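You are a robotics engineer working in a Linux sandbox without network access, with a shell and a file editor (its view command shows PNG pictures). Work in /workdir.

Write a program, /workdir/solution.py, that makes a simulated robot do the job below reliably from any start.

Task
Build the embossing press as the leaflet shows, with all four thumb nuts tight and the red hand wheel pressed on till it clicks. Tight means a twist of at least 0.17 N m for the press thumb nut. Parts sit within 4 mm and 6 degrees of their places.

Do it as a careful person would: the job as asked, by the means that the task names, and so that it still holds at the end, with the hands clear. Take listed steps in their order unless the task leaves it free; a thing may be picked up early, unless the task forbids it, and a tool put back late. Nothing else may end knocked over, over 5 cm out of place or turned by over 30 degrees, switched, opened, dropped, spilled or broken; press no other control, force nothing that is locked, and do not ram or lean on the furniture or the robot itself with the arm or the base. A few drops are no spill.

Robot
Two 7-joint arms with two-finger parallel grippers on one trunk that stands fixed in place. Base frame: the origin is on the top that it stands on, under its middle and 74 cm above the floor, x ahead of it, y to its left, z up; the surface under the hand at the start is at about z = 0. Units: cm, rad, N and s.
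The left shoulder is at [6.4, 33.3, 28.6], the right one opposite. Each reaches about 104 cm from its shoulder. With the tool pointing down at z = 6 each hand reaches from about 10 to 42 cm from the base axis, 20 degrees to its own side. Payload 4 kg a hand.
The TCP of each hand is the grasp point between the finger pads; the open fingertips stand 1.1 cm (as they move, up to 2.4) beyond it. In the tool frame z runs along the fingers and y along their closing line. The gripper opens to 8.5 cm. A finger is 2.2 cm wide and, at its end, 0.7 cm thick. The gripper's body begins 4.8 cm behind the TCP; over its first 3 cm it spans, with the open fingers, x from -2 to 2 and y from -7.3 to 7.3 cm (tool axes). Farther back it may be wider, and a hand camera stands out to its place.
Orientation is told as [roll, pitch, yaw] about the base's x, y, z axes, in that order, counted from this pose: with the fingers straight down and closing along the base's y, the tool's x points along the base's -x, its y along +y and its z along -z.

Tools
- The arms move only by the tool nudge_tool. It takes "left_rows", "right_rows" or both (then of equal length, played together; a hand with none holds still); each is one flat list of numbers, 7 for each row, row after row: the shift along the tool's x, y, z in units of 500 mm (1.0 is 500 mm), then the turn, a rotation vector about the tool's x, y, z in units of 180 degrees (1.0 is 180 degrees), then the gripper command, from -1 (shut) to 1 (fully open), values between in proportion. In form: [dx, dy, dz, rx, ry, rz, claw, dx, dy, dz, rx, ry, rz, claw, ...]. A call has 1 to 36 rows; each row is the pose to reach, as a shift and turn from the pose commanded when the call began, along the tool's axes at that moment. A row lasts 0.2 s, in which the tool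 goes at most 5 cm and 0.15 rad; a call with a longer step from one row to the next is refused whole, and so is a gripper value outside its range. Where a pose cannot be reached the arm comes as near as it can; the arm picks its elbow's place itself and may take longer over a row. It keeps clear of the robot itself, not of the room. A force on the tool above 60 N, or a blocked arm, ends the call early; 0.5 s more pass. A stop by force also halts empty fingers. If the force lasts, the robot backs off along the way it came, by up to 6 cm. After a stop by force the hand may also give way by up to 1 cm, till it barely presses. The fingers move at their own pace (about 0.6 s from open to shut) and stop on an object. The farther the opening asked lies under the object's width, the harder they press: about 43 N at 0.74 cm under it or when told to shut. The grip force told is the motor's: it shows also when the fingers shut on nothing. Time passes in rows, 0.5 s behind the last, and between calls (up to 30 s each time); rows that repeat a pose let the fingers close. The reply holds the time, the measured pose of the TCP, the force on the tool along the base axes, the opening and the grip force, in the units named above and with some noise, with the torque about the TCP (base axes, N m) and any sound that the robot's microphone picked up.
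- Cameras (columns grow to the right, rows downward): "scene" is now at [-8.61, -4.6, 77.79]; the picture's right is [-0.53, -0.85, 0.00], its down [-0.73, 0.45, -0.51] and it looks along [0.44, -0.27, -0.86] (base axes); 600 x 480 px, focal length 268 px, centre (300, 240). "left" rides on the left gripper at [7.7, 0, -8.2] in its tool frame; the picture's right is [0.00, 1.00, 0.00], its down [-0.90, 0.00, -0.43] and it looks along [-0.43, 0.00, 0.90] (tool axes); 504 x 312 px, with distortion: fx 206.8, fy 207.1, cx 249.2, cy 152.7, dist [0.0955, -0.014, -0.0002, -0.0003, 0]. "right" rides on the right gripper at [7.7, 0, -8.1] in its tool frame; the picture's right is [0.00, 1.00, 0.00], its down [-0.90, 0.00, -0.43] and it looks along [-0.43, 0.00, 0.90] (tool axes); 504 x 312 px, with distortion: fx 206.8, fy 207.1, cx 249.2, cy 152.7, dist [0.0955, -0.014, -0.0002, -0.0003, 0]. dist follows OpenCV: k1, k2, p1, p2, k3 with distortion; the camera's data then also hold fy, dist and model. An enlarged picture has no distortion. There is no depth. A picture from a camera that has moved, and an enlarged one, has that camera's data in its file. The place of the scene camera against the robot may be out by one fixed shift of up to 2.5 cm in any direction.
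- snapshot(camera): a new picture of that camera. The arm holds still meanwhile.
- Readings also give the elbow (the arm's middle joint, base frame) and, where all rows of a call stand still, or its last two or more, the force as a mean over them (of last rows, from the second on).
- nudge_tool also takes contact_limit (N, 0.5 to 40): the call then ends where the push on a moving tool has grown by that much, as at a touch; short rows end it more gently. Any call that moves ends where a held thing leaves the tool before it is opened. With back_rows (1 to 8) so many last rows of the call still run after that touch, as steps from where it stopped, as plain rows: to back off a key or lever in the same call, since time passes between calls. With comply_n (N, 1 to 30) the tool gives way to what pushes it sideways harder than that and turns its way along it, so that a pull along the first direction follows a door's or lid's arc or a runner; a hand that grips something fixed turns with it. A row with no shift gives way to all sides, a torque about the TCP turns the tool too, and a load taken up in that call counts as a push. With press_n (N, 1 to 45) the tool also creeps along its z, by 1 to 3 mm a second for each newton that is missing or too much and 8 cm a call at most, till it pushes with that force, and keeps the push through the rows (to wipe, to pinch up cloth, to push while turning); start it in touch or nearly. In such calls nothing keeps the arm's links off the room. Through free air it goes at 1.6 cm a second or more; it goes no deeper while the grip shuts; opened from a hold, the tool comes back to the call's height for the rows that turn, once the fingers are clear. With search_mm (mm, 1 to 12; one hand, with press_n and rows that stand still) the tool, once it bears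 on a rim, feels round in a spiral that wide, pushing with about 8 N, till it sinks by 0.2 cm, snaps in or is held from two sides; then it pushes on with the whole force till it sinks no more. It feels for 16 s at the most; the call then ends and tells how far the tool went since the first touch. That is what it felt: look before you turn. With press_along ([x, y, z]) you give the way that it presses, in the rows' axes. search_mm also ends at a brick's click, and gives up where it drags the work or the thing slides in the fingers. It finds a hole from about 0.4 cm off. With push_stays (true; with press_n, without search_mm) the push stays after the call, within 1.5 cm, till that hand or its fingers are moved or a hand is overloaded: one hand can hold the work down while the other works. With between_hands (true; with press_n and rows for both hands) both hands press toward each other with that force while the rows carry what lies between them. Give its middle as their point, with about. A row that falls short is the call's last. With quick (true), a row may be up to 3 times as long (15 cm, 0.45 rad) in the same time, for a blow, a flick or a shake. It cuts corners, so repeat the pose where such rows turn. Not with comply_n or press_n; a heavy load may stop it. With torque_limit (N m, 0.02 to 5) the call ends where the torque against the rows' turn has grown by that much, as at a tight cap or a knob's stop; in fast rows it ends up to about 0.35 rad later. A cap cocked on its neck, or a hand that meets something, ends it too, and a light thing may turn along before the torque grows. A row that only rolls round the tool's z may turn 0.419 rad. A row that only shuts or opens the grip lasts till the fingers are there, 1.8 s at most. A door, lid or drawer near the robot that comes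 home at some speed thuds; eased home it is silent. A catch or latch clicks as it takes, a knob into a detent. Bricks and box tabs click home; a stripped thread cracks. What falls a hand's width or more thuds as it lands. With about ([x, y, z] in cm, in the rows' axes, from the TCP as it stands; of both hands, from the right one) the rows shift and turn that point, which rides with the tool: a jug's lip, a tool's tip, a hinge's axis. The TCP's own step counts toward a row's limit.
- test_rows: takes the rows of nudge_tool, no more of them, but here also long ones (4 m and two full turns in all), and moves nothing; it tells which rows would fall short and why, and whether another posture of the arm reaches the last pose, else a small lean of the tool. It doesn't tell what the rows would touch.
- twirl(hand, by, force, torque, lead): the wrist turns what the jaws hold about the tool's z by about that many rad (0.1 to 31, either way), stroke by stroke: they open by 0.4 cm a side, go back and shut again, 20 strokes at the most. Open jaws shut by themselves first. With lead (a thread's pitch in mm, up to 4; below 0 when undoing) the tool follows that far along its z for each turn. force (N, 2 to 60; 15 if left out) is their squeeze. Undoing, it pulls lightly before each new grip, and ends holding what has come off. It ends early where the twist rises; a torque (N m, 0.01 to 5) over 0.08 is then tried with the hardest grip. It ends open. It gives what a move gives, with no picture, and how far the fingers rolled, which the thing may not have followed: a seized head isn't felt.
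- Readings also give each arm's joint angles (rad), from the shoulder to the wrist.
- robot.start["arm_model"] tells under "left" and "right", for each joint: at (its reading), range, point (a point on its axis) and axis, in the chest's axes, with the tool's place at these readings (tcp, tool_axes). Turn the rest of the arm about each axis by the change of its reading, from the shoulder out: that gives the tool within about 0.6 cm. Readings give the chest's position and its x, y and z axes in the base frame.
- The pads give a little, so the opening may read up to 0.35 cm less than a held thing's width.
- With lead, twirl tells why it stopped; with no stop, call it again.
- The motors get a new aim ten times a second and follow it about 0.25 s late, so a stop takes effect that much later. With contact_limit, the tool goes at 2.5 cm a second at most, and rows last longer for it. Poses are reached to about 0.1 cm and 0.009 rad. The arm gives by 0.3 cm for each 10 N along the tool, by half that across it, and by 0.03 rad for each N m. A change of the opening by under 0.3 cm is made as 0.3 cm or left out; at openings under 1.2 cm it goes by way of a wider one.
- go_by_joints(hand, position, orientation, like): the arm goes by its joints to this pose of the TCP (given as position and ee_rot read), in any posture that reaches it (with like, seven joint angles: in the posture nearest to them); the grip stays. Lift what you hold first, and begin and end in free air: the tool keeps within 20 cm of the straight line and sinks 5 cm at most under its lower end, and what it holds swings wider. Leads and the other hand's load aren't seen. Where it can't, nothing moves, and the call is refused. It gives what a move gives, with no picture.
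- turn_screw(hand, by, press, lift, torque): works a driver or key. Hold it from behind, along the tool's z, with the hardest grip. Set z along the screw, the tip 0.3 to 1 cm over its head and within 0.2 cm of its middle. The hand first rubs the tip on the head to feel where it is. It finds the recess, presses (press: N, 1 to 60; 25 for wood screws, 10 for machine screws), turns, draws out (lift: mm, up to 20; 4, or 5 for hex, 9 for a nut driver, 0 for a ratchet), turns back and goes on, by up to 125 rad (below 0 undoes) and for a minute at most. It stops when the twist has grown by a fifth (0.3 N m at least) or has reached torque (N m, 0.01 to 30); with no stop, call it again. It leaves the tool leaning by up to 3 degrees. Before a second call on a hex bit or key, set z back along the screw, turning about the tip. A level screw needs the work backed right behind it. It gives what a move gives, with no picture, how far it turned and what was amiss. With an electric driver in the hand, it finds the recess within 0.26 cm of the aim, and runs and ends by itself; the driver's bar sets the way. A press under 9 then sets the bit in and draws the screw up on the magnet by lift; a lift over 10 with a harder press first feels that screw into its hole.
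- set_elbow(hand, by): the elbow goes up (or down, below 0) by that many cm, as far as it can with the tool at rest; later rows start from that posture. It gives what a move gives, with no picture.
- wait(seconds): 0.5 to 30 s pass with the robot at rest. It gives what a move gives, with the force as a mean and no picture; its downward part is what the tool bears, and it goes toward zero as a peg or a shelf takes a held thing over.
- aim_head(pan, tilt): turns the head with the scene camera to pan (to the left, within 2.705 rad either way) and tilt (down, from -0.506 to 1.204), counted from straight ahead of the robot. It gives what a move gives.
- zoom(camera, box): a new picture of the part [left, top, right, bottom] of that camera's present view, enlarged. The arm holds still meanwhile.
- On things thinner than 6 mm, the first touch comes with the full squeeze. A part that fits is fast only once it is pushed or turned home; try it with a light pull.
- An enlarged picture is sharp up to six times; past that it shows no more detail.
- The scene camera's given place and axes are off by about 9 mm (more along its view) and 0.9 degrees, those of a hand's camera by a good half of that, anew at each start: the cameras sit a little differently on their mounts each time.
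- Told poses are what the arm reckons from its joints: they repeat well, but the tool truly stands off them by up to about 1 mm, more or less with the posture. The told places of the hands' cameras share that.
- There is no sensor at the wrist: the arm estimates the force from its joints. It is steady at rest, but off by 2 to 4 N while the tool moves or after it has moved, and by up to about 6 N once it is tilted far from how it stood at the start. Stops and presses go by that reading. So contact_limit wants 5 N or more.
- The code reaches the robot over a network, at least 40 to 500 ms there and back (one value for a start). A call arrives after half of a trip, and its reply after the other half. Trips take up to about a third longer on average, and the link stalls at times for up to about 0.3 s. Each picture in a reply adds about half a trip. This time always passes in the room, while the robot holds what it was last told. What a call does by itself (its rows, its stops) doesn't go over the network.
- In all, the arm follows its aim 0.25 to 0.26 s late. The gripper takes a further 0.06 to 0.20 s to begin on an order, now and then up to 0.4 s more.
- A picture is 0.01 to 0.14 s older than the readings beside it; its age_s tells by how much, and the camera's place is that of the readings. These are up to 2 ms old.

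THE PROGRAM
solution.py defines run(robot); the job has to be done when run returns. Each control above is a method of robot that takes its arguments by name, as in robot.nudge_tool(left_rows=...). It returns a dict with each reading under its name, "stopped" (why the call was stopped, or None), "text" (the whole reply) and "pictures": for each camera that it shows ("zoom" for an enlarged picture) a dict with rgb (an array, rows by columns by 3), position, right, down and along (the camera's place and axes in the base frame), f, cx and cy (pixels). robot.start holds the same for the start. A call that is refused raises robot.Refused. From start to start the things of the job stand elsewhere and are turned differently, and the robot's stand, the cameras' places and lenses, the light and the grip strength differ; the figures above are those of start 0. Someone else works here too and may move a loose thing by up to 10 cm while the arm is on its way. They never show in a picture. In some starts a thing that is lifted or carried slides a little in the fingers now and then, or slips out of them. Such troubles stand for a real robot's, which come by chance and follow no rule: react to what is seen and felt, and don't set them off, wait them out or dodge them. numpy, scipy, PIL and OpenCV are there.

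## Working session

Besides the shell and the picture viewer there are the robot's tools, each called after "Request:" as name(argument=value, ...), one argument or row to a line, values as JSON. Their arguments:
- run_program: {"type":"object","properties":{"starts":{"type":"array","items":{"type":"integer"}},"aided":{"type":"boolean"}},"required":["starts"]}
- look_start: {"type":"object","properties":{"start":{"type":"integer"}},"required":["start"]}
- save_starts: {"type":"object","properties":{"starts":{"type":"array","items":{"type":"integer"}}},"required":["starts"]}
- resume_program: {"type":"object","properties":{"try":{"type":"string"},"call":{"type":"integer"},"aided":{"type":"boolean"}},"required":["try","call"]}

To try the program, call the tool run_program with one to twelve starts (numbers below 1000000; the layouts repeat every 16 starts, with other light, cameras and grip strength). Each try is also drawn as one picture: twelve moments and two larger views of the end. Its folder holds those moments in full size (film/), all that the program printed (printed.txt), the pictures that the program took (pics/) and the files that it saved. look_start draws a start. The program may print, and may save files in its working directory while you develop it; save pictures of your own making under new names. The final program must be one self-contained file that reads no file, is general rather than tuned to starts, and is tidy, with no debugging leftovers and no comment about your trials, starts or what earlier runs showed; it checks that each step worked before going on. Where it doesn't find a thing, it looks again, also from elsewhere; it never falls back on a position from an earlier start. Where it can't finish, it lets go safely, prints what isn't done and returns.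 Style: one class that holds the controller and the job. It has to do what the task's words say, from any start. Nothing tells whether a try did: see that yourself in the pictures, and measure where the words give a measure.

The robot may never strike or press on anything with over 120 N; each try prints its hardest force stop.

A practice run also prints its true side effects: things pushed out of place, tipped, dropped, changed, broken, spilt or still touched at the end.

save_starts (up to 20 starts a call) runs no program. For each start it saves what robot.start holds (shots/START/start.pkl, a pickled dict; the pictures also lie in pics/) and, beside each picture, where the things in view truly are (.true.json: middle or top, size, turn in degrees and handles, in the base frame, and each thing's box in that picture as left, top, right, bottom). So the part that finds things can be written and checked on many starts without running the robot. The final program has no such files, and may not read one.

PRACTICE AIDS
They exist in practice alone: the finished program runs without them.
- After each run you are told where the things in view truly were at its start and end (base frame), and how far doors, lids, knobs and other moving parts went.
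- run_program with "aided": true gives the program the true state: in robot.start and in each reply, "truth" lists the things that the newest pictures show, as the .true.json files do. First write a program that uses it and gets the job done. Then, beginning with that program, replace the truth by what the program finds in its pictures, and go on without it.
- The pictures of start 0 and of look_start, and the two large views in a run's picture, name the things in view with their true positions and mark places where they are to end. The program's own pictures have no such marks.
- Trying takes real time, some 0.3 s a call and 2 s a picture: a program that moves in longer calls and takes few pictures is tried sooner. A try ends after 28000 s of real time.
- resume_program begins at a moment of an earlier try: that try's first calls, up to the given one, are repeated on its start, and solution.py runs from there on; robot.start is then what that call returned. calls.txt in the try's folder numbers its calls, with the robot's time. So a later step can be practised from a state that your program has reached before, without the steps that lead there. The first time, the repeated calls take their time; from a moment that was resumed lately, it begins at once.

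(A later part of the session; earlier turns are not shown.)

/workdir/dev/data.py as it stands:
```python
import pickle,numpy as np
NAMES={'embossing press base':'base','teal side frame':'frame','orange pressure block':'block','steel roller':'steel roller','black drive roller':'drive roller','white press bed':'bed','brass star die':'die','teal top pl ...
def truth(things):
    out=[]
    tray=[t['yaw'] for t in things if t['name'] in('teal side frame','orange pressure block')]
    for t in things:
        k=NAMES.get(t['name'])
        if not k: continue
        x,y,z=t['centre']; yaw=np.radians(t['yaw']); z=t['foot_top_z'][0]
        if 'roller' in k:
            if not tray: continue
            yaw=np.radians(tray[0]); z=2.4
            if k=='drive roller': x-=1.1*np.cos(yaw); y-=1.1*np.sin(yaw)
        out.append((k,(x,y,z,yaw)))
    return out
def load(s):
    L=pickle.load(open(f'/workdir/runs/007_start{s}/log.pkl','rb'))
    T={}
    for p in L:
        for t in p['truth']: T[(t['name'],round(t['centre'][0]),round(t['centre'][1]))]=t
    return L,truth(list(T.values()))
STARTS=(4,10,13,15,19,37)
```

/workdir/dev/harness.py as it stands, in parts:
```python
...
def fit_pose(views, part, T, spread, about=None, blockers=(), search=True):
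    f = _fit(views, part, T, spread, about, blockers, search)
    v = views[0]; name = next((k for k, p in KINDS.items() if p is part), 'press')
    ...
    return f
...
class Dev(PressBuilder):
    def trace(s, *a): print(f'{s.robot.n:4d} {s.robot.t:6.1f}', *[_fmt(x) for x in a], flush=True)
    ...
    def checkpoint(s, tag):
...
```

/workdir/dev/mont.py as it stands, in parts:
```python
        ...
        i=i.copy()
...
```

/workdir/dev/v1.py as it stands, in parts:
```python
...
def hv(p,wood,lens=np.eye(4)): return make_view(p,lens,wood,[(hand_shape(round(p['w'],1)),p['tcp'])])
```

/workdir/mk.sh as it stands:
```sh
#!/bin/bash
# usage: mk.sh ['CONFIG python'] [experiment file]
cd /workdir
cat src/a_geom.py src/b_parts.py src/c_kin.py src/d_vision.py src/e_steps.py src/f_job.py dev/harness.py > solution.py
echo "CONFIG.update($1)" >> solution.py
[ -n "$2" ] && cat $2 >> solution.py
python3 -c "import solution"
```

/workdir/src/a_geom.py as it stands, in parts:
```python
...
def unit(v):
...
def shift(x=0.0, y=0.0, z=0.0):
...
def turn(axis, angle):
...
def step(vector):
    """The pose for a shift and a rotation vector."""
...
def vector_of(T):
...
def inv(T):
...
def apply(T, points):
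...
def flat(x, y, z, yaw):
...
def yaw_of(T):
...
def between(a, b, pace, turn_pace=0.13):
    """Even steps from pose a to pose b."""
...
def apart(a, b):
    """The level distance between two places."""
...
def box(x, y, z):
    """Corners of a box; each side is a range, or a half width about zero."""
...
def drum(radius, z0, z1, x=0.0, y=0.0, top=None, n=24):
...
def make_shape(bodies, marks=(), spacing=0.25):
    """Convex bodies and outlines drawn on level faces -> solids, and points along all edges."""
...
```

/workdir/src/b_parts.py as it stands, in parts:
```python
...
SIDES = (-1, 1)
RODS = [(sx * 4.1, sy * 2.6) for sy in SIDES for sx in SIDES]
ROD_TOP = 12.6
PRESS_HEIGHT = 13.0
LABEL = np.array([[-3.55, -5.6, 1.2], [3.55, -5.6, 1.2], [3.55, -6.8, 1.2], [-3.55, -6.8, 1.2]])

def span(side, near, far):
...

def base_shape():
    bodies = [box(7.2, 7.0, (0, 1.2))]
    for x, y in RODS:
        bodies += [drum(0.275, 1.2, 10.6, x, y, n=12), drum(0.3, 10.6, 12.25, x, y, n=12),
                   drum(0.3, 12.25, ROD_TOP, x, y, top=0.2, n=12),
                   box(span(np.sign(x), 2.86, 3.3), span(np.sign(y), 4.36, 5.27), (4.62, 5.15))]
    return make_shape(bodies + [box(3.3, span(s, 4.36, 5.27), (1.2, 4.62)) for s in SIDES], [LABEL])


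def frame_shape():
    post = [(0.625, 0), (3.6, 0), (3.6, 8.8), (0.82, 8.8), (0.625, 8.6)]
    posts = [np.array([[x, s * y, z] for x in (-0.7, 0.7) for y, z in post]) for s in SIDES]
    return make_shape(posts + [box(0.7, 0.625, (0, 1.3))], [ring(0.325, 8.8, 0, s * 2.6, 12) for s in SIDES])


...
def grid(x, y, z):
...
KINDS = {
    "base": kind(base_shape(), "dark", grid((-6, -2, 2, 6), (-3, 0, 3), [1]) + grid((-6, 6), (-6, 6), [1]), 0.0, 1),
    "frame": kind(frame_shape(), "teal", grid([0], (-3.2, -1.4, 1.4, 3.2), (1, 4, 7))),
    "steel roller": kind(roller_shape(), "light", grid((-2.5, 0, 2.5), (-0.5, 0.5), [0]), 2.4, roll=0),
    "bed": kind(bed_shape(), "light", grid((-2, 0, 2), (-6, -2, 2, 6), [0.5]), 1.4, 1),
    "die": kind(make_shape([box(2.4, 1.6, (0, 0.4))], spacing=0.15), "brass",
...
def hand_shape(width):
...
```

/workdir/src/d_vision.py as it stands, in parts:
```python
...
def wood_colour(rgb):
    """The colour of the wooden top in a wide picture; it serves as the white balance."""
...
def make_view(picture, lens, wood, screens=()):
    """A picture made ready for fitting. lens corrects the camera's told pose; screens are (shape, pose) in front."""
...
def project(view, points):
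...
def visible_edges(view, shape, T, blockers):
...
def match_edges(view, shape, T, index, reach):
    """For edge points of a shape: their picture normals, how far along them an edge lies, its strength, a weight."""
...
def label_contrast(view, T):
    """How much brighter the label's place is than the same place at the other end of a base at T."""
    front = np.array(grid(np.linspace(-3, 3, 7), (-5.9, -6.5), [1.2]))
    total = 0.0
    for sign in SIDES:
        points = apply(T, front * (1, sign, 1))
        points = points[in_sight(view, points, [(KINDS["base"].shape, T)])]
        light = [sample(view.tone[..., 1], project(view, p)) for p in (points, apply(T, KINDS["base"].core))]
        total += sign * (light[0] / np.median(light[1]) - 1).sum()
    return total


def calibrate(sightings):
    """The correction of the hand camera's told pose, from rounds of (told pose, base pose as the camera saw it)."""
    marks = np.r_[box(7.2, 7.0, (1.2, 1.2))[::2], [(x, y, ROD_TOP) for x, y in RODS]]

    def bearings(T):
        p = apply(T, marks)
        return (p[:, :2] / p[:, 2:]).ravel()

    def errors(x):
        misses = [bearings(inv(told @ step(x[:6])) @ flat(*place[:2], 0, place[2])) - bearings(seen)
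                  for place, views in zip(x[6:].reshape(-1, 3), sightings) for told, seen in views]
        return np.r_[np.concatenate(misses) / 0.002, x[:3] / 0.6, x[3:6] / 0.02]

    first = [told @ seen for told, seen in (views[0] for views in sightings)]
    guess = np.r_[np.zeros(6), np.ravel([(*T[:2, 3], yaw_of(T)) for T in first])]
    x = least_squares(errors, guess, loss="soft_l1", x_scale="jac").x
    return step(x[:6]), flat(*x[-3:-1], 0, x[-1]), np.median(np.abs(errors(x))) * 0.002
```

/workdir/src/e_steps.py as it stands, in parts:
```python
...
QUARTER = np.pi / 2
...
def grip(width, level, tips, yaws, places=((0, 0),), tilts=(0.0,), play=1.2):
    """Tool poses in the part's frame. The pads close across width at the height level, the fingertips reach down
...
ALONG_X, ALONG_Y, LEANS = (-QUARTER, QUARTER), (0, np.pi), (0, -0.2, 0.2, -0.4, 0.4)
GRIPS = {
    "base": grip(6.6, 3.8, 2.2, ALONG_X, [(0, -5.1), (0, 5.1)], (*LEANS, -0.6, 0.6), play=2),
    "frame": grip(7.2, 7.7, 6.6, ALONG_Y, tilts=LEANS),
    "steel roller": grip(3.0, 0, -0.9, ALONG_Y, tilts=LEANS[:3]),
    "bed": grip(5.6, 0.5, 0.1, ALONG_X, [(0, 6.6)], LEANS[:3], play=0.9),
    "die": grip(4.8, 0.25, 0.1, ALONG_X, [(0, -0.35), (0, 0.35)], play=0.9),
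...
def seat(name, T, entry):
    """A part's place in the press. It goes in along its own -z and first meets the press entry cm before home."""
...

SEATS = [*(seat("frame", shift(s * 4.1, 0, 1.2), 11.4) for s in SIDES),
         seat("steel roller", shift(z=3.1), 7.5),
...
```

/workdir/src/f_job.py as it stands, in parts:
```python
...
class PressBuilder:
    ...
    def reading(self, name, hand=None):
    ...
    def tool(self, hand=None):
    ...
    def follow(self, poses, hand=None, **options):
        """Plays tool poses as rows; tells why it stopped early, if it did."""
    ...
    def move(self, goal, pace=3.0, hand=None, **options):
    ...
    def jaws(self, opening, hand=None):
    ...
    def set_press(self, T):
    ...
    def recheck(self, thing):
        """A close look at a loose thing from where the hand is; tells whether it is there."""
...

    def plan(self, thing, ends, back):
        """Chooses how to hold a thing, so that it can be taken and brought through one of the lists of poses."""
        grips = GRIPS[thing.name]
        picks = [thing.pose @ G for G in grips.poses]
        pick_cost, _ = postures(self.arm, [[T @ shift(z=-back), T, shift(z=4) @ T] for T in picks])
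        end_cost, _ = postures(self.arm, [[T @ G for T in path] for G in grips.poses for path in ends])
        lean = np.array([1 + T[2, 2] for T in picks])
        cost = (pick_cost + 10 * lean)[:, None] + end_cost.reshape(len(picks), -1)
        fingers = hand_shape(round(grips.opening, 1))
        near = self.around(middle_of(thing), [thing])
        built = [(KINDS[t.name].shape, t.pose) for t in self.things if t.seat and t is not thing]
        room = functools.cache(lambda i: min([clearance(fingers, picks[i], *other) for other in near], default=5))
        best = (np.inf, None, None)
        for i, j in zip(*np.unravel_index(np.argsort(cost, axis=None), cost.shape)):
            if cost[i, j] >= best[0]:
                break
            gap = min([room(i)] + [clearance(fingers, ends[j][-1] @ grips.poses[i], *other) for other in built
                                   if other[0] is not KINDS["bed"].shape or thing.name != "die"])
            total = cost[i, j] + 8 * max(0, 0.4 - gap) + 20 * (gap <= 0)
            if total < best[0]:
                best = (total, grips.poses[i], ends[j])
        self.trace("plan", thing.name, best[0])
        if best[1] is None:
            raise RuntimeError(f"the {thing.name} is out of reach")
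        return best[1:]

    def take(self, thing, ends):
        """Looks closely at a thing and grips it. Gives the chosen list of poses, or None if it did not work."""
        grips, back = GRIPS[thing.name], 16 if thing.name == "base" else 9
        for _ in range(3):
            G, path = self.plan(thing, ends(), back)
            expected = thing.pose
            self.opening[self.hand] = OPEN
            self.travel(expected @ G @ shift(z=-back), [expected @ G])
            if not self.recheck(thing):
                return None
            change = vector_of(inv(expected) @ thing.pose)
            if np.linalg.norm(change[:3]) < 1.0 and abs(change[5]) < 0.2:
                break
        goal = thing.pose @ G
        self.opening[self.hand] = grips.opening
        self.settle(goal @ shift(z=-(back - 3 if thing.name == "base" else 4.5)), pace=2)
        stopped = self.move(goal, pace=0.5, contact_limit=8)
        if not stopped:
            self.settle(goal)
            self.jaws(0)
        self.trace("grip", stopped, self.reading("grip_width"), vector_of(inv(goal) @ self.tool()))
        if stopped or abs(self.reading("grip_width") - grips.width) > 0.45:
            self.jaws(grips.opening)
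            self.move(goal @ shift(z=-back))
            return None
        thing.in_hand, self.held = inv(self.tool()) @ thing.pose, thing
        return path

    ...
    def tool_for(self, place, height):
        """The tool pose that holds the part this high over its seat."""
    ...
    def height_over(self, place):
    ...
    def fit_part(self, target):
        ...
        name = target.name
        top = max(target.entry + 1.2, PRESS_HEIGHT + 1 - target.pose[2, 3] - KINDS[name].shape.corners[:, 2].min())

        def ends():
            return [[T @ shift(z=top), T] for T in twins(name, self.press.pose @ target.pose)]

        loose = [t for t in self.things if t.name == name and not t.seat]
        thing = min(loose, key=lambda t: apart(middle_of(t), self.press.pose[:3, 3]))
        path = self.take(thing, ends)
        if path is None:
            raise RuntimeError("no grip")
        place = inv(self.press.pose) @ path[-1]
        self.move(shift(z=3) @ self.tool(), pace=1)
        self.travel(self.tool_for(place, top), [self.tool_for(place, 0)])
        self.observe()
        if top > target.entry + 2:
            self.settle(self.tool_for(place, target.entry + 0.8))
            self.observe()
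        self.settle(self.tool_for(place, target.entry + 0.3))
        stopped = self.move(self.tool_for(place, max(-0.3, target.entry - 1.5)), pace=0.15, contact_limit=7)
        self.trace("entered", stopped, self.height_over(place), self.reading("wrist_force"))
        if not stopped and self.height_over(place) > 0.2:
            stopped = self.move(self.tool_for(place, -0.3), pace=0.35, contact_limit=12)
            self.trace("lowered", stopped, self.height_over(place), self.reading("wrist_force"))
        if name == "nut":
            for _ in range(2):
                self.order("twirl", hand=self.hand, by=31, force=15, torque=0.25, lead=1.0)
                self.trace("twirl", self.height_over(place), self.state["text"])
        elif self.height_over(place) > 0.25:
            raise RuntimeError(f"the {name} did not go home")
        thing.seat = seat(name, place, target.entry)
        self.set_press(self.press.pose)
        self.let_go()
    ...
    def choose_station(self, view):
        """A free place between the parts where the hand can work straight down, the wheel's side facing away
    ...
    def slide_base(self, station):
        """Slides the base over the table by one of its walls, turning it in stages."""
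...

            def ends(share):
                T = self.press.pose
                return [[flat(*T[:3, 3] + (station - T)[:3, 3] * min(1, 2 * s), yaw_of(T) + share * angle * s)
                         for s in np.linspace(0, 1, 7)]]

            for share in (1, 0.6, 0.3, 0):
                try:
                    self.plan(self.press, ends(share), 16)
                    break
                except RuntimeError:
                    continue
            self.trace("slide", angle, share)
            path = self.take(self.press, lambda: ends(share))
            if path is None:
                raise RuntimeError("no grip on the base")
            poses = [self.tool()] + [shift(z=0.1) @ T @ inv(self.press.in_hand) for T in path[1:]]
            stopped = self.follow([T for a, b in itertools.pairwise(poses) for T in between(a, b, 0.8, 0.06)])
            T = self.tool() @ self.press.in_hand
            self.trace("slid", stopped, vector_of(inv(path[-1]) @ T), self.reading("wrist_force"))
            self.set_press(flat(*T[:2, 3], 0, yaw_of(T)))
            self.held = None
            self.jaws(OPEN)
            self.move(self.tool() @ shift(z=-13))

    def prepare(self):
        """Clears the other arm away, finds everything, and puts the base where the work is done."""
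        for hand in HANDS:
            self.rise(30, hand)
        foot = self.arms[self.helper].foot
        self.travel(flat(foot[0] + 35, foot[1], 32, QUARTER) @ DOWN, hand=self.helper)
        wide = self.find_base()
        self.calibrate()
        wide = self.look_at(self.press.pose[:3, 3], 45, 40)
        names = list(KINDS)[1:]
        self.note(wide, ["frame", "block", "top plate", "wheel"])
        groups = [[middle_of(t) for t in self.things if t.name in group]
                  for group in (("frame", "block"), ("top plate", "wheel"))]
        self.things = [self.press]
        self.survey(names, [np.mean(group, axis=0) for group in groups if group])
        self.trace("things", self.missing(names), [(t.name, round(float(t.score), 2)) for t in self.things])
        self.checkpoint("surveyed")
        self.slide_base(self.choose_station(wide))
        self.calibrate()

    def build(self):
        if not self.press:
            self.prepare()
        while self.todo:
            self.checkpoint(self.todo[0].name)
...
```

View /workdir/dev/m.png

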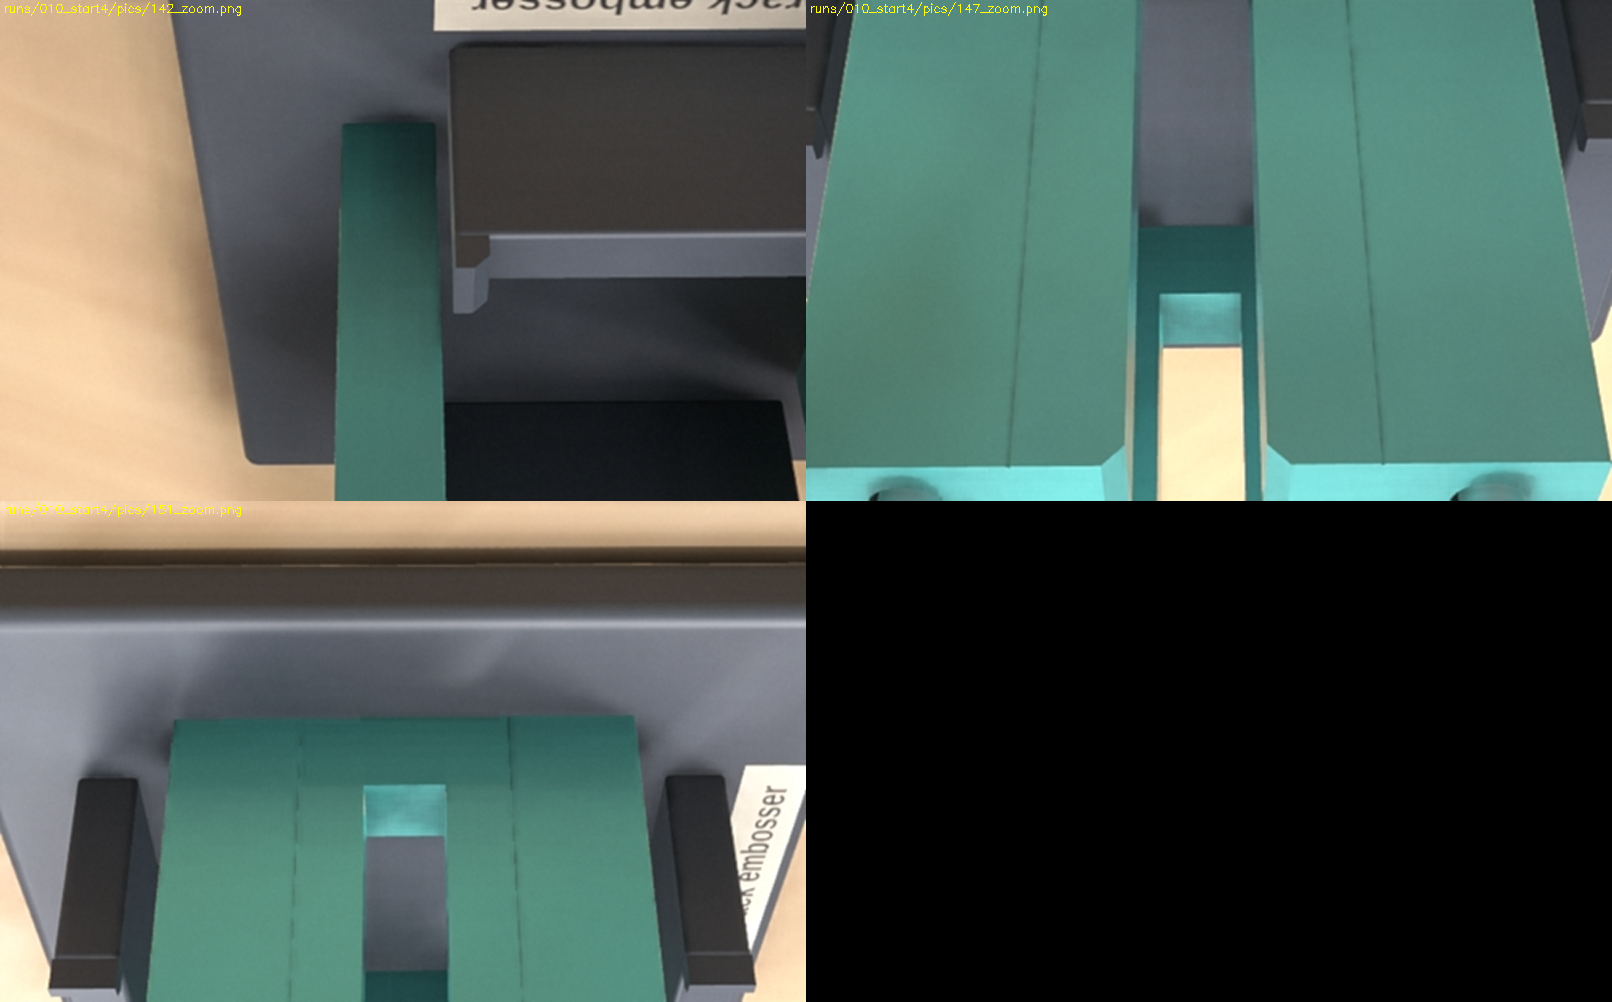

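```bash
cd /workdir; cat > dev/refine.py <<'E'
from v1 import *
import glob
exec(open('/workdir/src/e_steps.py').read())
def load_view(f):
    d=pickle.load(open(f,'rb'))
    v=make_view(d['picture'],d['lens'],d['wood'],[(hand_shape(round(min(d['w'],8.5),1)),d['tool'])]); v.tool=d['tool']
    return v,d
def refine(shape,obs,fields,prior=(.3,.3,.3,.03,.03,.03),rounds=5,reach=4):
    """fields: name -> displacement (n x 3) per unit; obs: [view,T,blockers]"""
    import copy
    names=list(fields); D=np.array([fields[k] for k in names]); a=np.zeros(len(names)); prior=np.array(prior)
    idx=[visible_edges(v,shape,T,bl) for v,T,bl in obs]; xs=np.zeros((len(obs),6))
    for it in range(rounds):
        sh=copy.copy(shape); sh.points=shape.points+np.tensordot(a,D,1)
        m=len(names); H=np.zeros((m+6*len(obs),)*2); g=np.zeros(len(H)); rs=[]
        for k,((v,T0,bl),i) in enumerate(zip(obs,idx)):
            T=T0@step(xs[k]*prior)
            n,off,st,ln=match_edges(v,sh,T,i,max(2,reach-it*0.7)); p=project(v,apply(T,sh.points[i]))
            J=np.zeros((len(i),len(H)))
            for j in range(m): J[:,j]=((project(v,apply(T,sh.points[i]+0.001*D[j][i]))-p)*n).sum(1)/0.001
            for j in range(6): J[:,m+6*k+j]=((project(v,apply(T@step(np.eye(6)[j]*prior*0.01),sh.points[i]))-p)*n).sum(1)/0.01
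            w=st*ln/25/(1+(off/max(1,2.5-it*0.5))**2); H+=(J.T*w)@J; g+=(J.T*w)@off; rs.append(np.abs(off[st>0.5]))
        P=np.r_[np.full(m,1/0.3**2),np.ones(6*len(obs))]; H+=np.diag(P); g-=P*np.r_[a,xs.ravel()]
        dx=np.linalg.solve(H,g); a+=dx[:m]; xs+=dx[m:].reshape(-1,6)
    sd=np.sqrt(np.diag(np.linalg.inv(H)))[:m]
    print('median |res|',np.median(np.concatenate(rs)).round(2),'mean pose step',(xs.mean(0)*prior).round(3))
    for k,x,s in zip(names,a,sd): print(f'  {k:22s} {x:+.3f} +- {s:.3f}')
def level(shape,axis,value,mask=True,tol=0.004,sym=True):
    p=shape.points; c=np.abs(p[:,axis]) if sym else p[:,axis]
    D=np.zeros_like(p); m=(np.abs(c-value)<tol)&mask; D[m,axis]=np.sign(p[m,axis]) if sym and value else 1
    return D
E
cat > dev/r1.py <<'E'
from refine import *
B=KINDS['base']; sh=B.shape; obs=[]
for s in STARTS[:4]:
    L,T=load(s); wood=wood_colour(L[1]['rgb']); P=flat(*[f for n,f in T if n=='base'][0])
    for p in L:
        if p['tag']!='base': continue
        v=hv(p,wood); f=fit_pose([v],B,P,(1,1,.6,.02,.02,.04)); f=fit_pose([v],B,f.pose,(.5,.5,.5,.03,.03,.03),search=False); obs.append((v,f.pose,[]))
for f in ['008_start1/view_0055','008_start10/view_0042','008_start10/view_0057']:
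    v,d=load_view(f'/workdir/runs/{f}.pkl'); r=fit_pose([v],B,d['press'].pose,(1,1,.6,.02,.02,.1)); r=fit_pose([v],B,r.pose,(.5,.5,.5,.03,.03,.03),search=False); print(r.score); obs.append((v,r.pose,[]))
p=sh.points; rod=np.min([apart(p,r) for r in RODS],axis=0)<0.4
near=np.array(RODS)[np.argmin([apart(p,r) for r in RODS],axis=0)]; rad=np.c_[unit(p[:,:2]-near),np.zeros(len(p))]
lab=(np.abs(p[:,0])<3.6)&(p[:,1]<-5.5)&(p[:,1]>-6.9)&(p[:,2]<1.3)
F={'x7.2':level(sh,0,7.2),'y7':level(sh,1,7),'z0':level(sh,2,0),'z1.2 outline':level(sh,2,1.2,(abs(p[:,0])>7)|(abs(p[:,1])>6.9)),'z1.2 feet':level(sh,2,1.2,(abs(p[:,0])<7)&(abs(p[:,1])<6.9)),
 'wall x3.3':level(sh,0,3.3),'y4.36':level(sh,1,4.36),'y5.27':level(sh,1,5.27),'z4.62':level(sh,2,4.62),'z5.15':level(sh,2,5.15),'ear2.86':level(sh,0,2.86),
 'r shank':rad*(rod&(p[:,2]<10.55))[:,None],'r thread':rad*(rod&(p[:,2]>10.55)&(p[:,2]<12.3))[:,None],'r tip':rad*(rod&(p[:,2]>12.55))[:,None],'z10.6':level(sh,2,10.6),'z12.25':level(sh,2,12.25),
 'lab x':level(sh,0,3.55,lab),'lab5.6':level(sh,1,5.6,lab),'lab6.8':level(sh,1,6.8,lab),'rod y':np.c_[0*p[:,0],np.sign(p[:,1])*rod,0*p[:,0]]}
refine(sh,obs,F)
E
cd dev; python3 r1.py
```

```text
0.7992680347562064
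0.6334802263110669
0.7313157741857004
median |res| 0.25 mean pose step [ 0.003 -0.014  0.008 -0.    -0.    -0.   ]
  x7.2                   -0.023 +- 0.010
  y7                     -0.018 +- 0.010
  z0                     -0.083 +- 0.050
  z1.2 outline           +0.058 +- 0.039
  z1.2 feet              +0.182 +- 0.037
  wall x3.3              -0.012 +- 0.010
  y4.36                  -0.023 +- 0.007
  y5.27                  +0.010 +- 0.008
  z4.62                  +0.104 +- 0.030
  z5.15                  +0.050 +- 0.037
  ear2.86                -0.015 +- 0.010
  r shank                +0.002 +- 0.004
  r thread               -0.002 +- 0.004
  r tip                  +0.004 +- 0.007
  z10.6                  +0.004 +- 0.030
  z12.25                 -0.014 +- 0.026
  lab x                  -0.020 +- 0.018
  lab5.6                 -0.014 +- 0.017
  lab6.8                 -0.062 +- 0.013
  rod y                  +0.002 +- 0.004
```

```bash
cd /workdir; python3 - <<'E'
s=open('src/b_parts.py').read()
a=s.index('def base_shape'); b=s.index('def frame_shape')
s=s[:a]+'''def base_shape():
    ear = [(3.29, 4.75), (2.85, 4.75), (2.85, 5.05), (3.05, 5.25), (3.29, 5.25)]
    bodies = [box(7.17, 6.97, (0, 1.3))] + [box(3.29, span(s, 4.34, 5.28), (1.4, 4.75)) for s in SIDES]
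    for x, y in RODS:
        bodies += [drum(0.275, 1.4, 10.6, x, y, n=12), drum(0.3, 10.6, 12.25, x, y, n=12),
                   drum(0.3, 12.25, ROD_TOP, x, y, top=0.2, n=12),
                   np.array([[np.sign(x) * u, np.sign(y) * v, z] for u, z in ear for v in (4.34, 5.28)])]
    return make_shape(bodies, [LABEL])


'''+s[b:]
s=s.replace("LABEL = np.array([[-3.55, -5.6, 1.2], [3.55, -5.6, 1.2], [3.55, -6.8, 1.2], [-3.55, -6.8, 1.2]])","LABEL = np.array([[-3.53, -5.6, 1.4], [3.53, -5.6, 1.4], [3.53, -6.74, 1.4], [-3.53, -6.74, 1.4]])")
s=s.replace("PRESS_HEIGHT = 13.0","PRESS_HEIGHT = 13.2")
s=s.replace('grid((-6, -2, 2, 6), (-3, 0, 3), [1]) + grid((-6, 6), (-6, 6), [1])','grid((-6, -2, 2, 6), (-3, 0, 3), [1.3]) + grid((-6, 6), (-6, 6), [1.3])')
open('src/b_parts.py','w').write(s)
s=open('src/d_vision.py').read()
s=s.replace("(-5.9, -6.5), [1.2])","(-5.85, -6.5), [1.4])").replace("box(7.2, 7.0, (1.2, 1.2))[::2]","grid((-7, 7), (-7, 7), [1.4])")
open('src/d_vision.py','w').write(s)
s=open('src/e_steps.py').read()
s=s.replace('''    "base": grip(6.6, 3.8, 2.2, ALONG_X, [(0, -5.1), (0, 5.1)], (*LEANS, -0.6, 0.6), play=2),
''','''    "wall ends": grip(6.6, 3.5, 2.0, ALONG_X, [(0, -4.9), (0, 4.9)], (*LEANS, -0.6, 0.6), play=2),
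    "wall faces": grip(0.94, 3.2, 1.7, ALONG_Y, [(0, -4.81), (0, 4.81)], (0, -0.12, 0.12), play=1.6),
''')
a=s.index('SEATS = ['); b=s.index('NEEDED')
s=s[:a]+'''SEATS = [*(seat("frame", shift(s * 4.1, 0, 1.4), 11.2) for s in SIDES),
         seat("steel roller", shift(z=3.3), 7.5),
         seat("bed", shift(z=4.8), 0.5),
         seat("die", shift(0, -5.05, 5.4), 0.4),
         seat("drive roller", shift(z=7.3), 3.5),
         *(seat("block", shift(s * 4.1, 0, 7.9), 2.3) for s in SIDES),
         seat("top plate", shift(z=10.2), 2.4),
         *(seat("nut", shift(*RODS[k], 11.0), 1.6) for k in (0, 3, 1, 2)),
         seat("wheel", shift(5.6, 0, 7.3) @ turn(Y, QUARTER), 1.8)]
'''+s[b:]
open('src/e_steps.py','w').write(s)
s=open('src/f_job.py').read()
s=s.replace('''    def plan(self, thing, ends, back):
        """Chooses how to hold a thing, so that it can be taken and brought through one of the lists of poses."""
        grips = GRIPS[thing.name]
''','''    def plan(self, thing, grips, ends, back):
        """Chooses how to hold a thing, so that it can be taken and brought through one of the lists of poses."""
''')
s=s.replace('''    def take(self, thing, ends):''','''    def take(self, thing, grips, ends):''').replace('''        grips, back = GRIPS[thing.name], 16 if thing.name == "base" else 9
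''','''        back = 16 if thing.name == "base" else 9
''').replace("self.plan(thing, ends(), back)","self.plan(thing, grips, ends(), back)").replace("path = self.take(thing, ends)","path = self.take(thing, GRIPS[name], ends)")
a=s.index("            def ends(share):"); b=s.index("    def prepare(self):")
s=s[:a]+'''            def ends(share):
                T = self.press.pose
                return [[flat(*T[:3, 3] + (station - T)[:3, 3] * min(1, 2 * s), yaw_of(T) + share * angle * s)
                         for s in np.linspace(0, 1, 7)]]

            for hold, share in (("wall faces", 1), ("wall faces", 0.6), ("wall faces", 0.3), ("wall ends", 0)):
                try:
                    self.plan(self.press, GRIPS[hold], ends(share), 16)
                    break
                except RuntimeError:
                    continue
            self.trace("slide", angle, hold, share)
            path = self.take(self.press, GRIPS[hold], lambda: ends(share))
            if path is None:
                raise RuntimeError("no grip on the base")
            lift = 0.8 if share else 0.1
            poses = [self.tool()] + [shift(z=lift) @ T @ inv(self.press.in_hand) for T in path]
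            stopped = self.follow([T for a, b in itertools.pairwise(poses) for T in between(a, b, 0.8, 0.06)])
            T = self.tool() @ self.press.in_hand
            self.trace("slid", stopped, vector_of(inv(path[-1]) @ T), self.reading("wrist_force"), self.reading("ft_torque"), self.reading("grip_width"))
            self.move(shift(z=-lift) @ self.tool(), pace=0.2, contact_limit=18)
            self.set_press(flat(*T[:2, 3], 0, yaw_of(T)))
            self.held = None
            self.jaws(GRIPS[hold].opening)
            self.move(self.tool() @ shift(z=-13))
            self.recheck(self.press)

'''+s[b:]
s=s.replace('''        self.checkpoint("surveyed")
        self.slide_base(self.choose_station(wide))
        self.calibrate()

    def build(self):
        if not self.press:
            self.prepare()
''','''        self.station = self.choose_station(wide)
        self.checkpoint("surveyed")

    def build(self):
        if not self.press:
            self.prepare()
        if len(self.rounds) < 2:
            self.slide_base(self.station)
            self.calibrate()
''')
s=s.replace('''        stopped = self.move(self.tool_for(place, max(-0.3, target.entry - 1.5)), pace=0.15, contact_limit=7)
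        self.trace("entered", stopped, self.height_over(place), self.reading("wrist_force"))
        if not stopped and self.height_over(place) > 0.2:
            stopped = self.move(self.tool_for(place, -0.3), pace=0.35, contact_limit=12)
            self.trace("lowered", stopped, self.height_over(place), self.reading("wrist_force"))
''','''        free = self.reading("wrist_force")
        stopped = self.move(self.tool_for(place, max(-0.3, target.entry - 1.0)), pace=0.12, contact_limit=7)
        self.trace("entered", stopped, self.height_over(place), self.reading("wrist_force") - free)
        while self.height_over(place) > 0.15:
            before = self.height_over(place)
            stopped = self.move(self.tool_for(place, -0.3), pace=0.35 if before > 1 else 0.12, contact_limit=10)
            self.trace("lowered", stopped, self.height_over(place), self.reading("wrist_force") - free)
            if before - self.height_over(place) < 0.1:
                break
''')
open('src/f_job.py','w').write(s)
E
./mk.sh "keep=True"
```

```text
(no output)
```

Request:
run_program(
  starts=[1,4,10],
)

```text
start 1: the program ran to its end; ended at 356 s after 187 calls; force stops 0; side effects: ep base is still touched; ep bed is still touched; picture: runs/011_start1/film.png
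truly, at the start (base frame, cm): embossing press base middle [24.5, -36.4, 6.3], turned 22.0 degrees; teal side frame middle [21.6, -72.8, 5.0], turned 91.0 degrees; orange pressure block middle [18.9, -59.8, 1.7], turned 91.0 degrees; teal side frame middle [21.5, -67.3, 5.0], turned 91.0 degrees; orange pressure block middle [24.4, -59.7, 1.7], turned 91.0 degrees; steel roller middle [31.0, -65.1, 2.4], turned 107.0 degrees; black drive roller middle [38.5, -64.9, 2.4], turned -99.0 degrees; white press bed middle [28.9, -16.5, 1.9], turned 89.0 degrees; brass star die middle [34.5, -9.3, 1.6], turned 89.0 degrees; teal top plate middle [14.9, -13.0, 2.1], turned 89.0 degrees; press thumb nut middle [13.6, -1.7, 1.3], turned 89.0 degrees; press thumb nut middle [19.4, -1.8, 1.3], turned 89.0 degrees; press thumb nut middle [25.2, -1.9, 1.3], turned 89.0 degrees; press thumb nut middle [31.0, -1.9, 1.3], turned 89.0 degrees; red hand wheel middle [26.0, -8.5, 1.7], turned 89.0 degrees; press bed tray middle [24.5, -9.7, 0.8], turned 89.0 degrees
truly, at the end (base frame, cm): embossing press base middle [35.4, -39.4, 6.3], turned -102.0 degrees; teal side frame middle [34.6, -43.5, 5.8], turned 78.0 degrees; teal side frame middle [36.3, -35.4, 5.8], turned 78.0 degrees; orange pressure block middle [24.4, -59.7, 1.7], turned 91.0 degrees; steel roller middle [35.5, -39.3, 3.3], turned 168.0 degrees; black drive roller middle [38.5, -64.9, 2.4], turned -128.0 degrees; white press bed middle [35.2, -39.4, 5.7], turned -102.0 degrees; brass star die middle [34.5, -9.3, 1.6], turned 89.0 degrees; teal top plate middle [14.9, -13.0, 2.1], turned 89.0 degrees; press thumb nut middle [13.6, -1.7, 1.3], turned 89.0 degrees; press thumb nut middle [19.4, -1.8, 1.3],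 turned 89.0 degrees; press thumb nut middle [25.2, -1.9, 1.3], turned 89.0 degrees; press thumb nut middle [31.0, -1.9, 1.3], turned 89.0 degrees; red hand wheel middle [26.0, -8.5, 1.7], turned 89.0 degrees; press roller tray middle [30.0, -65.1, 0.9], turned 91.0 degrees; press bed tray middle [24.5, -9.7, 0.8], turned 89.0 degrees
01]
  99  198.2 grip None 7.2 [-0.029  0.008 -0.021  0.002 -0.003  0.004]
 104  207.0 observe 0.914 [-0.021  0.013  0.058 -0.    -0.006  0.001] 0.888 [-0.003  0.013  0.011  0.     0.     0.   ]
 108  213.6 entered None 10.220 [-0.2 -0.7  0.1]
   # 109 nudge_tool | row 32: CONTACT
 109  220.7 lowered row 32: CONTACT -0.089 [-0.4  0.   2.3]
 111  222.8 === checkpoint frame cpu 26
 111  222.8 plan frame 0.009
 115  229.7 recheck frame 0.864 [-0.021  0.008 -0.    -0.    -0.     0.003]
 123  240.6 grip None 7.2 [-0.089 -0.012 -0.011  0.007  0.002  0.003]
 128  248.6 observe 0.893 [-0.    -0.014  0.072 -0.002 -0.003 -0.   ] 0.873 [-0.058 -0.009 -0.012 -0.     0.    -0.002]
 132  255.2 entered None 10.198 [-0.3  0.2 -0.4]
 133  262.0 lowered None -0.071 [-0.2 -1.1  4.9]
 135  265.6 === checkpoint steel roller cpu 27
 135  265.6 plan steel roller 0.247
 139  271.4 recheck steel roller 0.703 [ 0.071 -0.597  0.     0.     0.     0.032]
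 145  280.7 grip None 2.95 [ 0.031  0.013  0.04  -0.002 -0.004 -0.004]
 150  288.2 observe 0.603 [ 0.13   0.02  -0.03   0.    -0.019 -0.002] 0.889 [ 0.07  -0.026  0.01   0.001 -0.    -0.001]
 154  292.5 observe 0.602 [ 0.007  0.004 -0.013  0.    -0.002 -0.   ] 0.872 [ 0.012 -0.017 -0.003  0.001 -0.    -0.001]
 158  299.0 entered None 6.489 [ 1.2  0.4 -0.7]
   # 159 nudge_tool | row 21: CONTACT
 159  303.9 lowered row 21: CONTACT -0.002 [0.4 1.5 0.6]
 161  306.3 === checkpoint bed cpu 29
 161  306.3 plan bed 3.381
 165  321.4 recheck bed 0.817 [ 0.075 -0.067  0.    -0.    -0.     0.   ]
 173  332.9 grip None 5.65 [ 0.044 -0.03   0.051 -0.002  0.002 -0.009]
 178  344.6 observe 0.935 [ 0.216 -0.028  0.019 -0.001 -0.008  0.004] 0.857 [-0.036 -0.013 -0.03  -0.001  0.     0.003]
 182  349.6 observe 0.595 [ 0.007  0.002 -0.012 -0.001 -0.002  0.001] 0.852 [ 0.037 -0.06   0.001 -0.     0.     0.001]
   # 186 nudge_tool | row 6: CONTACT
 186  354.8 entered row 6: CONTACT 0.522 [-0.4 -0.1  1.9]
   # 187 nudge_tool | row 5: CONTACT
 187  356.4 lowered row 5: CONTACT 0.510 [-0.6 -0.2  1.9]
Traceback (most recent call last):
  File "solution.py", line 1228, in run
    try: (globals().get('experiment') or Dev.build)(b)
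         ~~~~~~~~~~~~~~~~~~~~~~~~~~~~~~~~~~~~~~~~~~^^^
  File "solution.py", line 1154, in build
    self.fit_part(self.todo[0])
    ~~~~~~~~~~~~~^^^^^^^^^^^^^^
  File "solution.py", line 1065, in fit_part
    raise RuntimeError(f"the {name} did not go home")
RuntimeError: the bed did not go home
 187  356.4 === checkpoint end cpu 31

start 4: the program ran to its end; ended at 182 s after 73 calls; force stops 0; side effects: ep base is still touched; picture: runs/011_start4/film.png
truly, at the start (base frame, cm): embossing press base middle [43.8, 25.0, 6.3], turned 83.0 degrees; teal side frame middle [12.5, 5.1, 5.0], turned 42.0 degrees; orange pressure block middle [20.5, 15.6, 1.7], turned 42.0 degrees; teal side frame middle [16.6, 8.7, 5.0], turned 42.0 degrees; orange pressure block middle [24.2, 11.5, 1.7], turned 42.0 degrees; steel roller middle [24.4, 3.0, 2.4], turned 57.0 degrees; black drive roller middle [29.4, -2.6, 2.4], turned -148.0 degrees; white press bed middle [61.3, 37.9, 1.9], turned 47.0 degrees; brass star die middle [70.3, 39.5, 1.6], turned 47.0 degrees; teal top plate middle [53.2, 49.8, 2.1], turned 47.0 degrees; press thumb nut middle [59.8, 59.1, 1.3], turned 47.0 degrees; press thumb nut middle [64.1, 55.2, 1.3], turned 47.0 degrees; press thumb nut middle [68.3, 51.2, 1.3], turned 47.0 degrees; press thumb nut middle [72.6, 47.3, 1.3], turned 47.0 degrees; red hand wheel middle [64.5, 45.8, 1.7], turned 47.0 degrees; roller handle middle [43.9, 56.6, 2.5], turned 45.0 degrees
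truly, at the end (base frame, cm): embossing press base middle [43.8, 25.0, 6.3], turned 83.0 degrees; teal side frame middle [12.5, 5.1, 5.0], turned 42.0 degrees; orange pressure block middle [20.5, 15.6, 1.7], turned 42.0 degrees; teal side frame middle [44.6, 14.3, 1.5], turned 83.0 degrees; orange pressure block middle [24.2, 11.5, 1.7], turned 42.0 degrees; steel roller middle [24.4, 3.0, 2.4], turned 76.0 degrees; black drive roller middle [29.4, -2.6, 2.4], turned 179.0 degrees; white press bed middle [61.3, 37.9, 1.9], turned 47.0 degrees; brass star die middle [70.3, 39.5, 1.6], turned 47.0 degrees; teal top plate middle [53.2, 49.8, 2.1], turned 47.0 degrees; press thumb nut middle [59.8, 59.1, 1.3], turned 47.0 degrees; press thumb nut middle [64.1, 55.2, 1.3], turned 47.0 degrees; press thumb nut middle [68.3, 51.2, 1.3], turned 47.0 degrees; press thumb nut middle [72.6, 47.3, 1.3], turned 47.0 degrees; red hand wheel middle [64.5, 45.8, 1.7], turned 47.0 degrees; press roller tray middle [23.7, 3.7, 0.9], turned 42.0 degrees
  24   68.5 calibrated [ 0.049  0.301 -0.501  0.002  0.004  0.005] 0.000 28.033
  33   85.9 things [] [('base', 1.04), ('wheel', 1.77), ('top plate', 1.11), ('bed', 1.01), ('die', 0.93), ('nut', 1.18), ('nut', 1.17), ('nut', 1.13), ('nut', 1.1), ('block', 1.06), ('block', 1.06), ('frame', 1.04), ('drive roller', 0.95), ('frame', 0.93), ('steel roller', 0.88)]
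  33   85.9 station [43.863 25.009  0.   ] 16.971 0.000 38.718
  33   85.9 === checkpoint surveyed cpu 15
  51  127.8 calibrated [ 0.036  0.307 -0.493  0.002  0.004  0.004] 0.000 28.216
  51  127.8 === checkpoint frame cpu 18
  51  127.8 plan frame 0.437
  54  137.6 recheck frame 0.626 [-0.011 -0.011 -0.    -0.     0.     0.003]
  62  150.1 grip None 7.21 [-0.048  0.057 -0.064  0.003 -0.003 -0.006]
   # 65 go_by_joints | heard: thud / stopped: the held thing left the tool
  67  166.4 observe 0.022 [-0.067 -0.006 -0.127 -0.     0.089  0.001] 0.641 [ 0.014  0.018 -0.009 -0.    -0.     0.   ]
  71  173.7 entered None 10.225 [ 0.6 -0.4 -0.2]
   # 72 nudge_tool | row 30: CONTACT
  72  180.5 lowered row 30: CONTACT 0.885 [-1.6  0.9  0.9]
   # 73 nudge_tool | row 6: CONTACT
  73  182.3 lowered row 6: CONTACT 0.886 [-0.9 -0.9  1.1]
Traceback (most recent call last):
  File "solution.py", line 1228, in run
    try: (globals().get('experiment') or Dev.build)(b)
         ~~~~~~~~~~~~~~~~~~~~~~~~~~~~~~~~~~~~~~~~~~^^^
  File "solution.py", line 1154, in build
    self.fit_part(self.todo[0])
    ~~~~~~~~~~~~~^^^^^^^^^^^^^^
  File "solution.py", line 1065, in fit_part
    raise RuntimeError(f"the {name} did not go home")
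RuntimeError: the frame did not go home
  73  182.3 === checkpoint end cpu 19

start 10: the program ran to its end; ended at 219 s after 114 calls; force stops 0; side effects: ep side1 is still touched; picture: runs/011_start10/film.png
truly, at the start (base frame, cm): embossing press base middle [19.7, -40.4, 6.3], turned 0.0 degrees; teal side frame middle [21.5, -73.9, 5.0], turned 86.0 degrees; orange pressure block middle [19.8, -60.8, 1.7], turned 86.0 degrees; teal side frame middle [21.8, -68.4, 5.0], turned 86.0 degrees; orange pressure block middle [25.3, -61.1, 1.7], turned 86.0 degrees; steel roller middle [31.4, -67.0, 2.4], turned 102.0 degrees; black drive roller middle [38.9, -67.4, 2.4], turned -103.0 degrees; white press bed middle [31.5, -20.6, 1.9], turned 85.0 degrees; brass star die middle [37.6, -13.8, 1.6], turned 85.0 degrees; teal top plate middle [17.8, -16.1, 2.1], turned 85.0 degrees; press thumb nut middle [17.3, -4.7, 1.3], turned 85.0 degrees; press thumb nut middle [23.1, -5.2, 1.3], turned 85.0 degrees; press thumb nut middle [28.9, -5.7, 1.3], turned 85.0 degrees; press thumb nut middle [34.7, -6.2, 1.3], turned 85.0 degrees; red hand wheel middle [29.2, -12.4, 1.7], turned 85.0 degrees; press bed tray middle [27.6, -13.4, 0.8], turned 85.0 degrees
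truly, at the end (base frame, cm): embossing press base middle [34.8, -42.3, 6.3], turned -107.0 degrees; teal side frame middle [21.5, -73.9, 5.0], turned 86.0 degrees; teal side frame middle [36.0, -38.4, 14.9], turned 72.0 degrees; orange pressure block middle [25.3, -61.1, 1.7], turned 86.0 degrees; steel roller middle [31.4, -67.0, 2.4], turned 144.0 degrees; black drive roller middle [38.9, -67.4, 2.4], turned -154.0 degrees; white press bed middle [31.5, -20.6, 1.9], turned 85.0 degrees; brass star die middle [37.6, -13.8, 1.6], turned 85.0 degrees; teal top plate middle [17.8, -16.1, 2.1], turned 85.0 degrees; press thumb nut middle [17.3, -4.7, 1.3], turned 85.0 degrees; press thumb nut middle [23.1, -5.2, 1.3], turned 85.0 degrees; press thumb nut middle [28.9, -5.7, 1.3], turned 85.0 degrees; press thumb nut middle [34.7, -6.2, 1.3], turned 85.0 degrees; red hand wheel middle [29.2, -12.4, 1.7], turned 85.0 degrees; press bed tray middle [27.6, -13.4, 0.8], turned 85.0 degrees; press roller tray middle [30.4, -67.0, 0.9], turned 86.0 degrees
ated [ 0.198  0.179  0.186 -0.001  0.001 -0.002] 0.001 16.682
  39   82.4 things [] [('base', 1.03), ('wheel', 1.75), ('die', 1.14), ('top plate', 1.1), ('block', 1.02), ('block', 1.02), ('bed', 1.01), ('steel roller', 1.0), ('frame', 1.0), ('frame', 0.99), ('nut', 1.24), ('nut', 1.16), ('nut', 1.11), ('nut', 1.08), ('drive roller', 0.85)]
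  39   82.4 station [ 34.726 -42.392   0.   ] 13.730 0.000 30.248
  39   82.4 === checkpoint surveyed cpu 18
  39   82.4 plan base inf
  39   82.4 plan base inf
  39   82.4 plan base inf
  39   82.4 plan base 1.747
  39   82.4 slide -1.888 wall ends 0
  39   82.4 plan base 1.747
  42   87.7 recheck base 0.680 [-0.004  0.001 -0.    -0.    -0.     0.001]
  50  102.3 grip None 6.61 [ 0.017  0.011  0.063 -0.005 -0.011 -0.   ]
  51  107.9 slid None [-0.362  0.048 -0.039  0.002 -0.002  0.023] [-7.9  1.5 -5. ] [ 0.32 -0.3   0.37] 6.64
  55  112.4 recheck base 0.668 [-0.261  0.086  0.     0.    -0.     0.067]
  55  112.4 plan base 0.122
  55  112.4 slide -1.978 wall faces 1
  55  112.4 plan base 0.122
  59  118.2 recheck base 0.814 [ 0.005  0.034 -0.     0.     0.     0.002]
  67  132.2 grip None 0.99 [-0.028  0.039 -0.063 -0.007  0.002  0.004]
  69  141.1 slid None [-0.007  0.075  0.303  0.008  0.003  0.01 ] [  0.    0.2 -13.9] [-0.41 -0.35  0.09] 0.99
  73  145.7 recheck base 0.827 [-0.011  0.02   0.     0.     0.     0.003]
  92  184.4 calibrated [ 0.196  0.16   0.196 -0.001  0.001 -0.001] 0.001 10.448
  92  184.4 === checkpoint frame cpu 23
  92  184.4 plan frame 0.005
  95  188.6 recheck frame 0.746 [-0.064 -0.023 -0.     0.    -0.    -0.005]
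 103  200.1 grip None 7.19 [-0.029  0.019  0.049  0.     0.     0.006]
 108  208.7 observe 0.913 [-0.034 -0.017  0.074 -0.002 -0.006  0.   ] 0.874 [ 0.032  0.     0.006 -0.     0.    -0.001]
 112  215.6 entered None 10.149 [ 0.2  0.7 -1. ]
   # 113 nudge_tool | row 6: CONTACT
 113  217.4 lowered row 6: CONTACT 9.079 [ 0.1 -1.4  1.5]
   # 114 nudge_tool | row 3: CONTACT
 114  218.6 lowered row 3: CONTACT 9.079 [-0.5 -0.5  1.7]
Traceback (most recent call last):
  File "solution.py", line 1228, in run
    try: (globals().get('experiment') or Dev.build)(b)
         ~~~~~~~~~~~~~~~~~~~~~~~~~~~~~~~~~~~~~~~~~~^^^
  File "solution.py", line 1154, in build
    self.fit_part(self.todo[0])
    ~~~~~~~~~~~~~^^^^^^^^^^^^^^
  File "solution.py", line 1065, in fit_part
    raise RuntimeError(f"the {name} did not go home")
RuntimeError: the frame did not go home
 114  218.6 === checkpoint end cpu 25
```

```bash
cd /workdir; python3 dev/mont.py dev/m.png 2 0.8 runs/011_start1/fit_0139.jpg runs/011_start1/fit_0150.jpg runs/011_start1/fit_0165.jpg runs/011_start1/fit_0178.jpg runs/011_start1/fit_0182.jpg runs/011_start4/fit_0067.jpg; sed -n 62,67p runs/011_start4/calls.txt
```

```text
62 150.1 s nudge_tool
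63 151.8 s nudge_tool
64 153.7 s nudge_tool
65 165.3 s go_by_joints
66 166.4 s nudge_tool
67 166.6 s zoom
```

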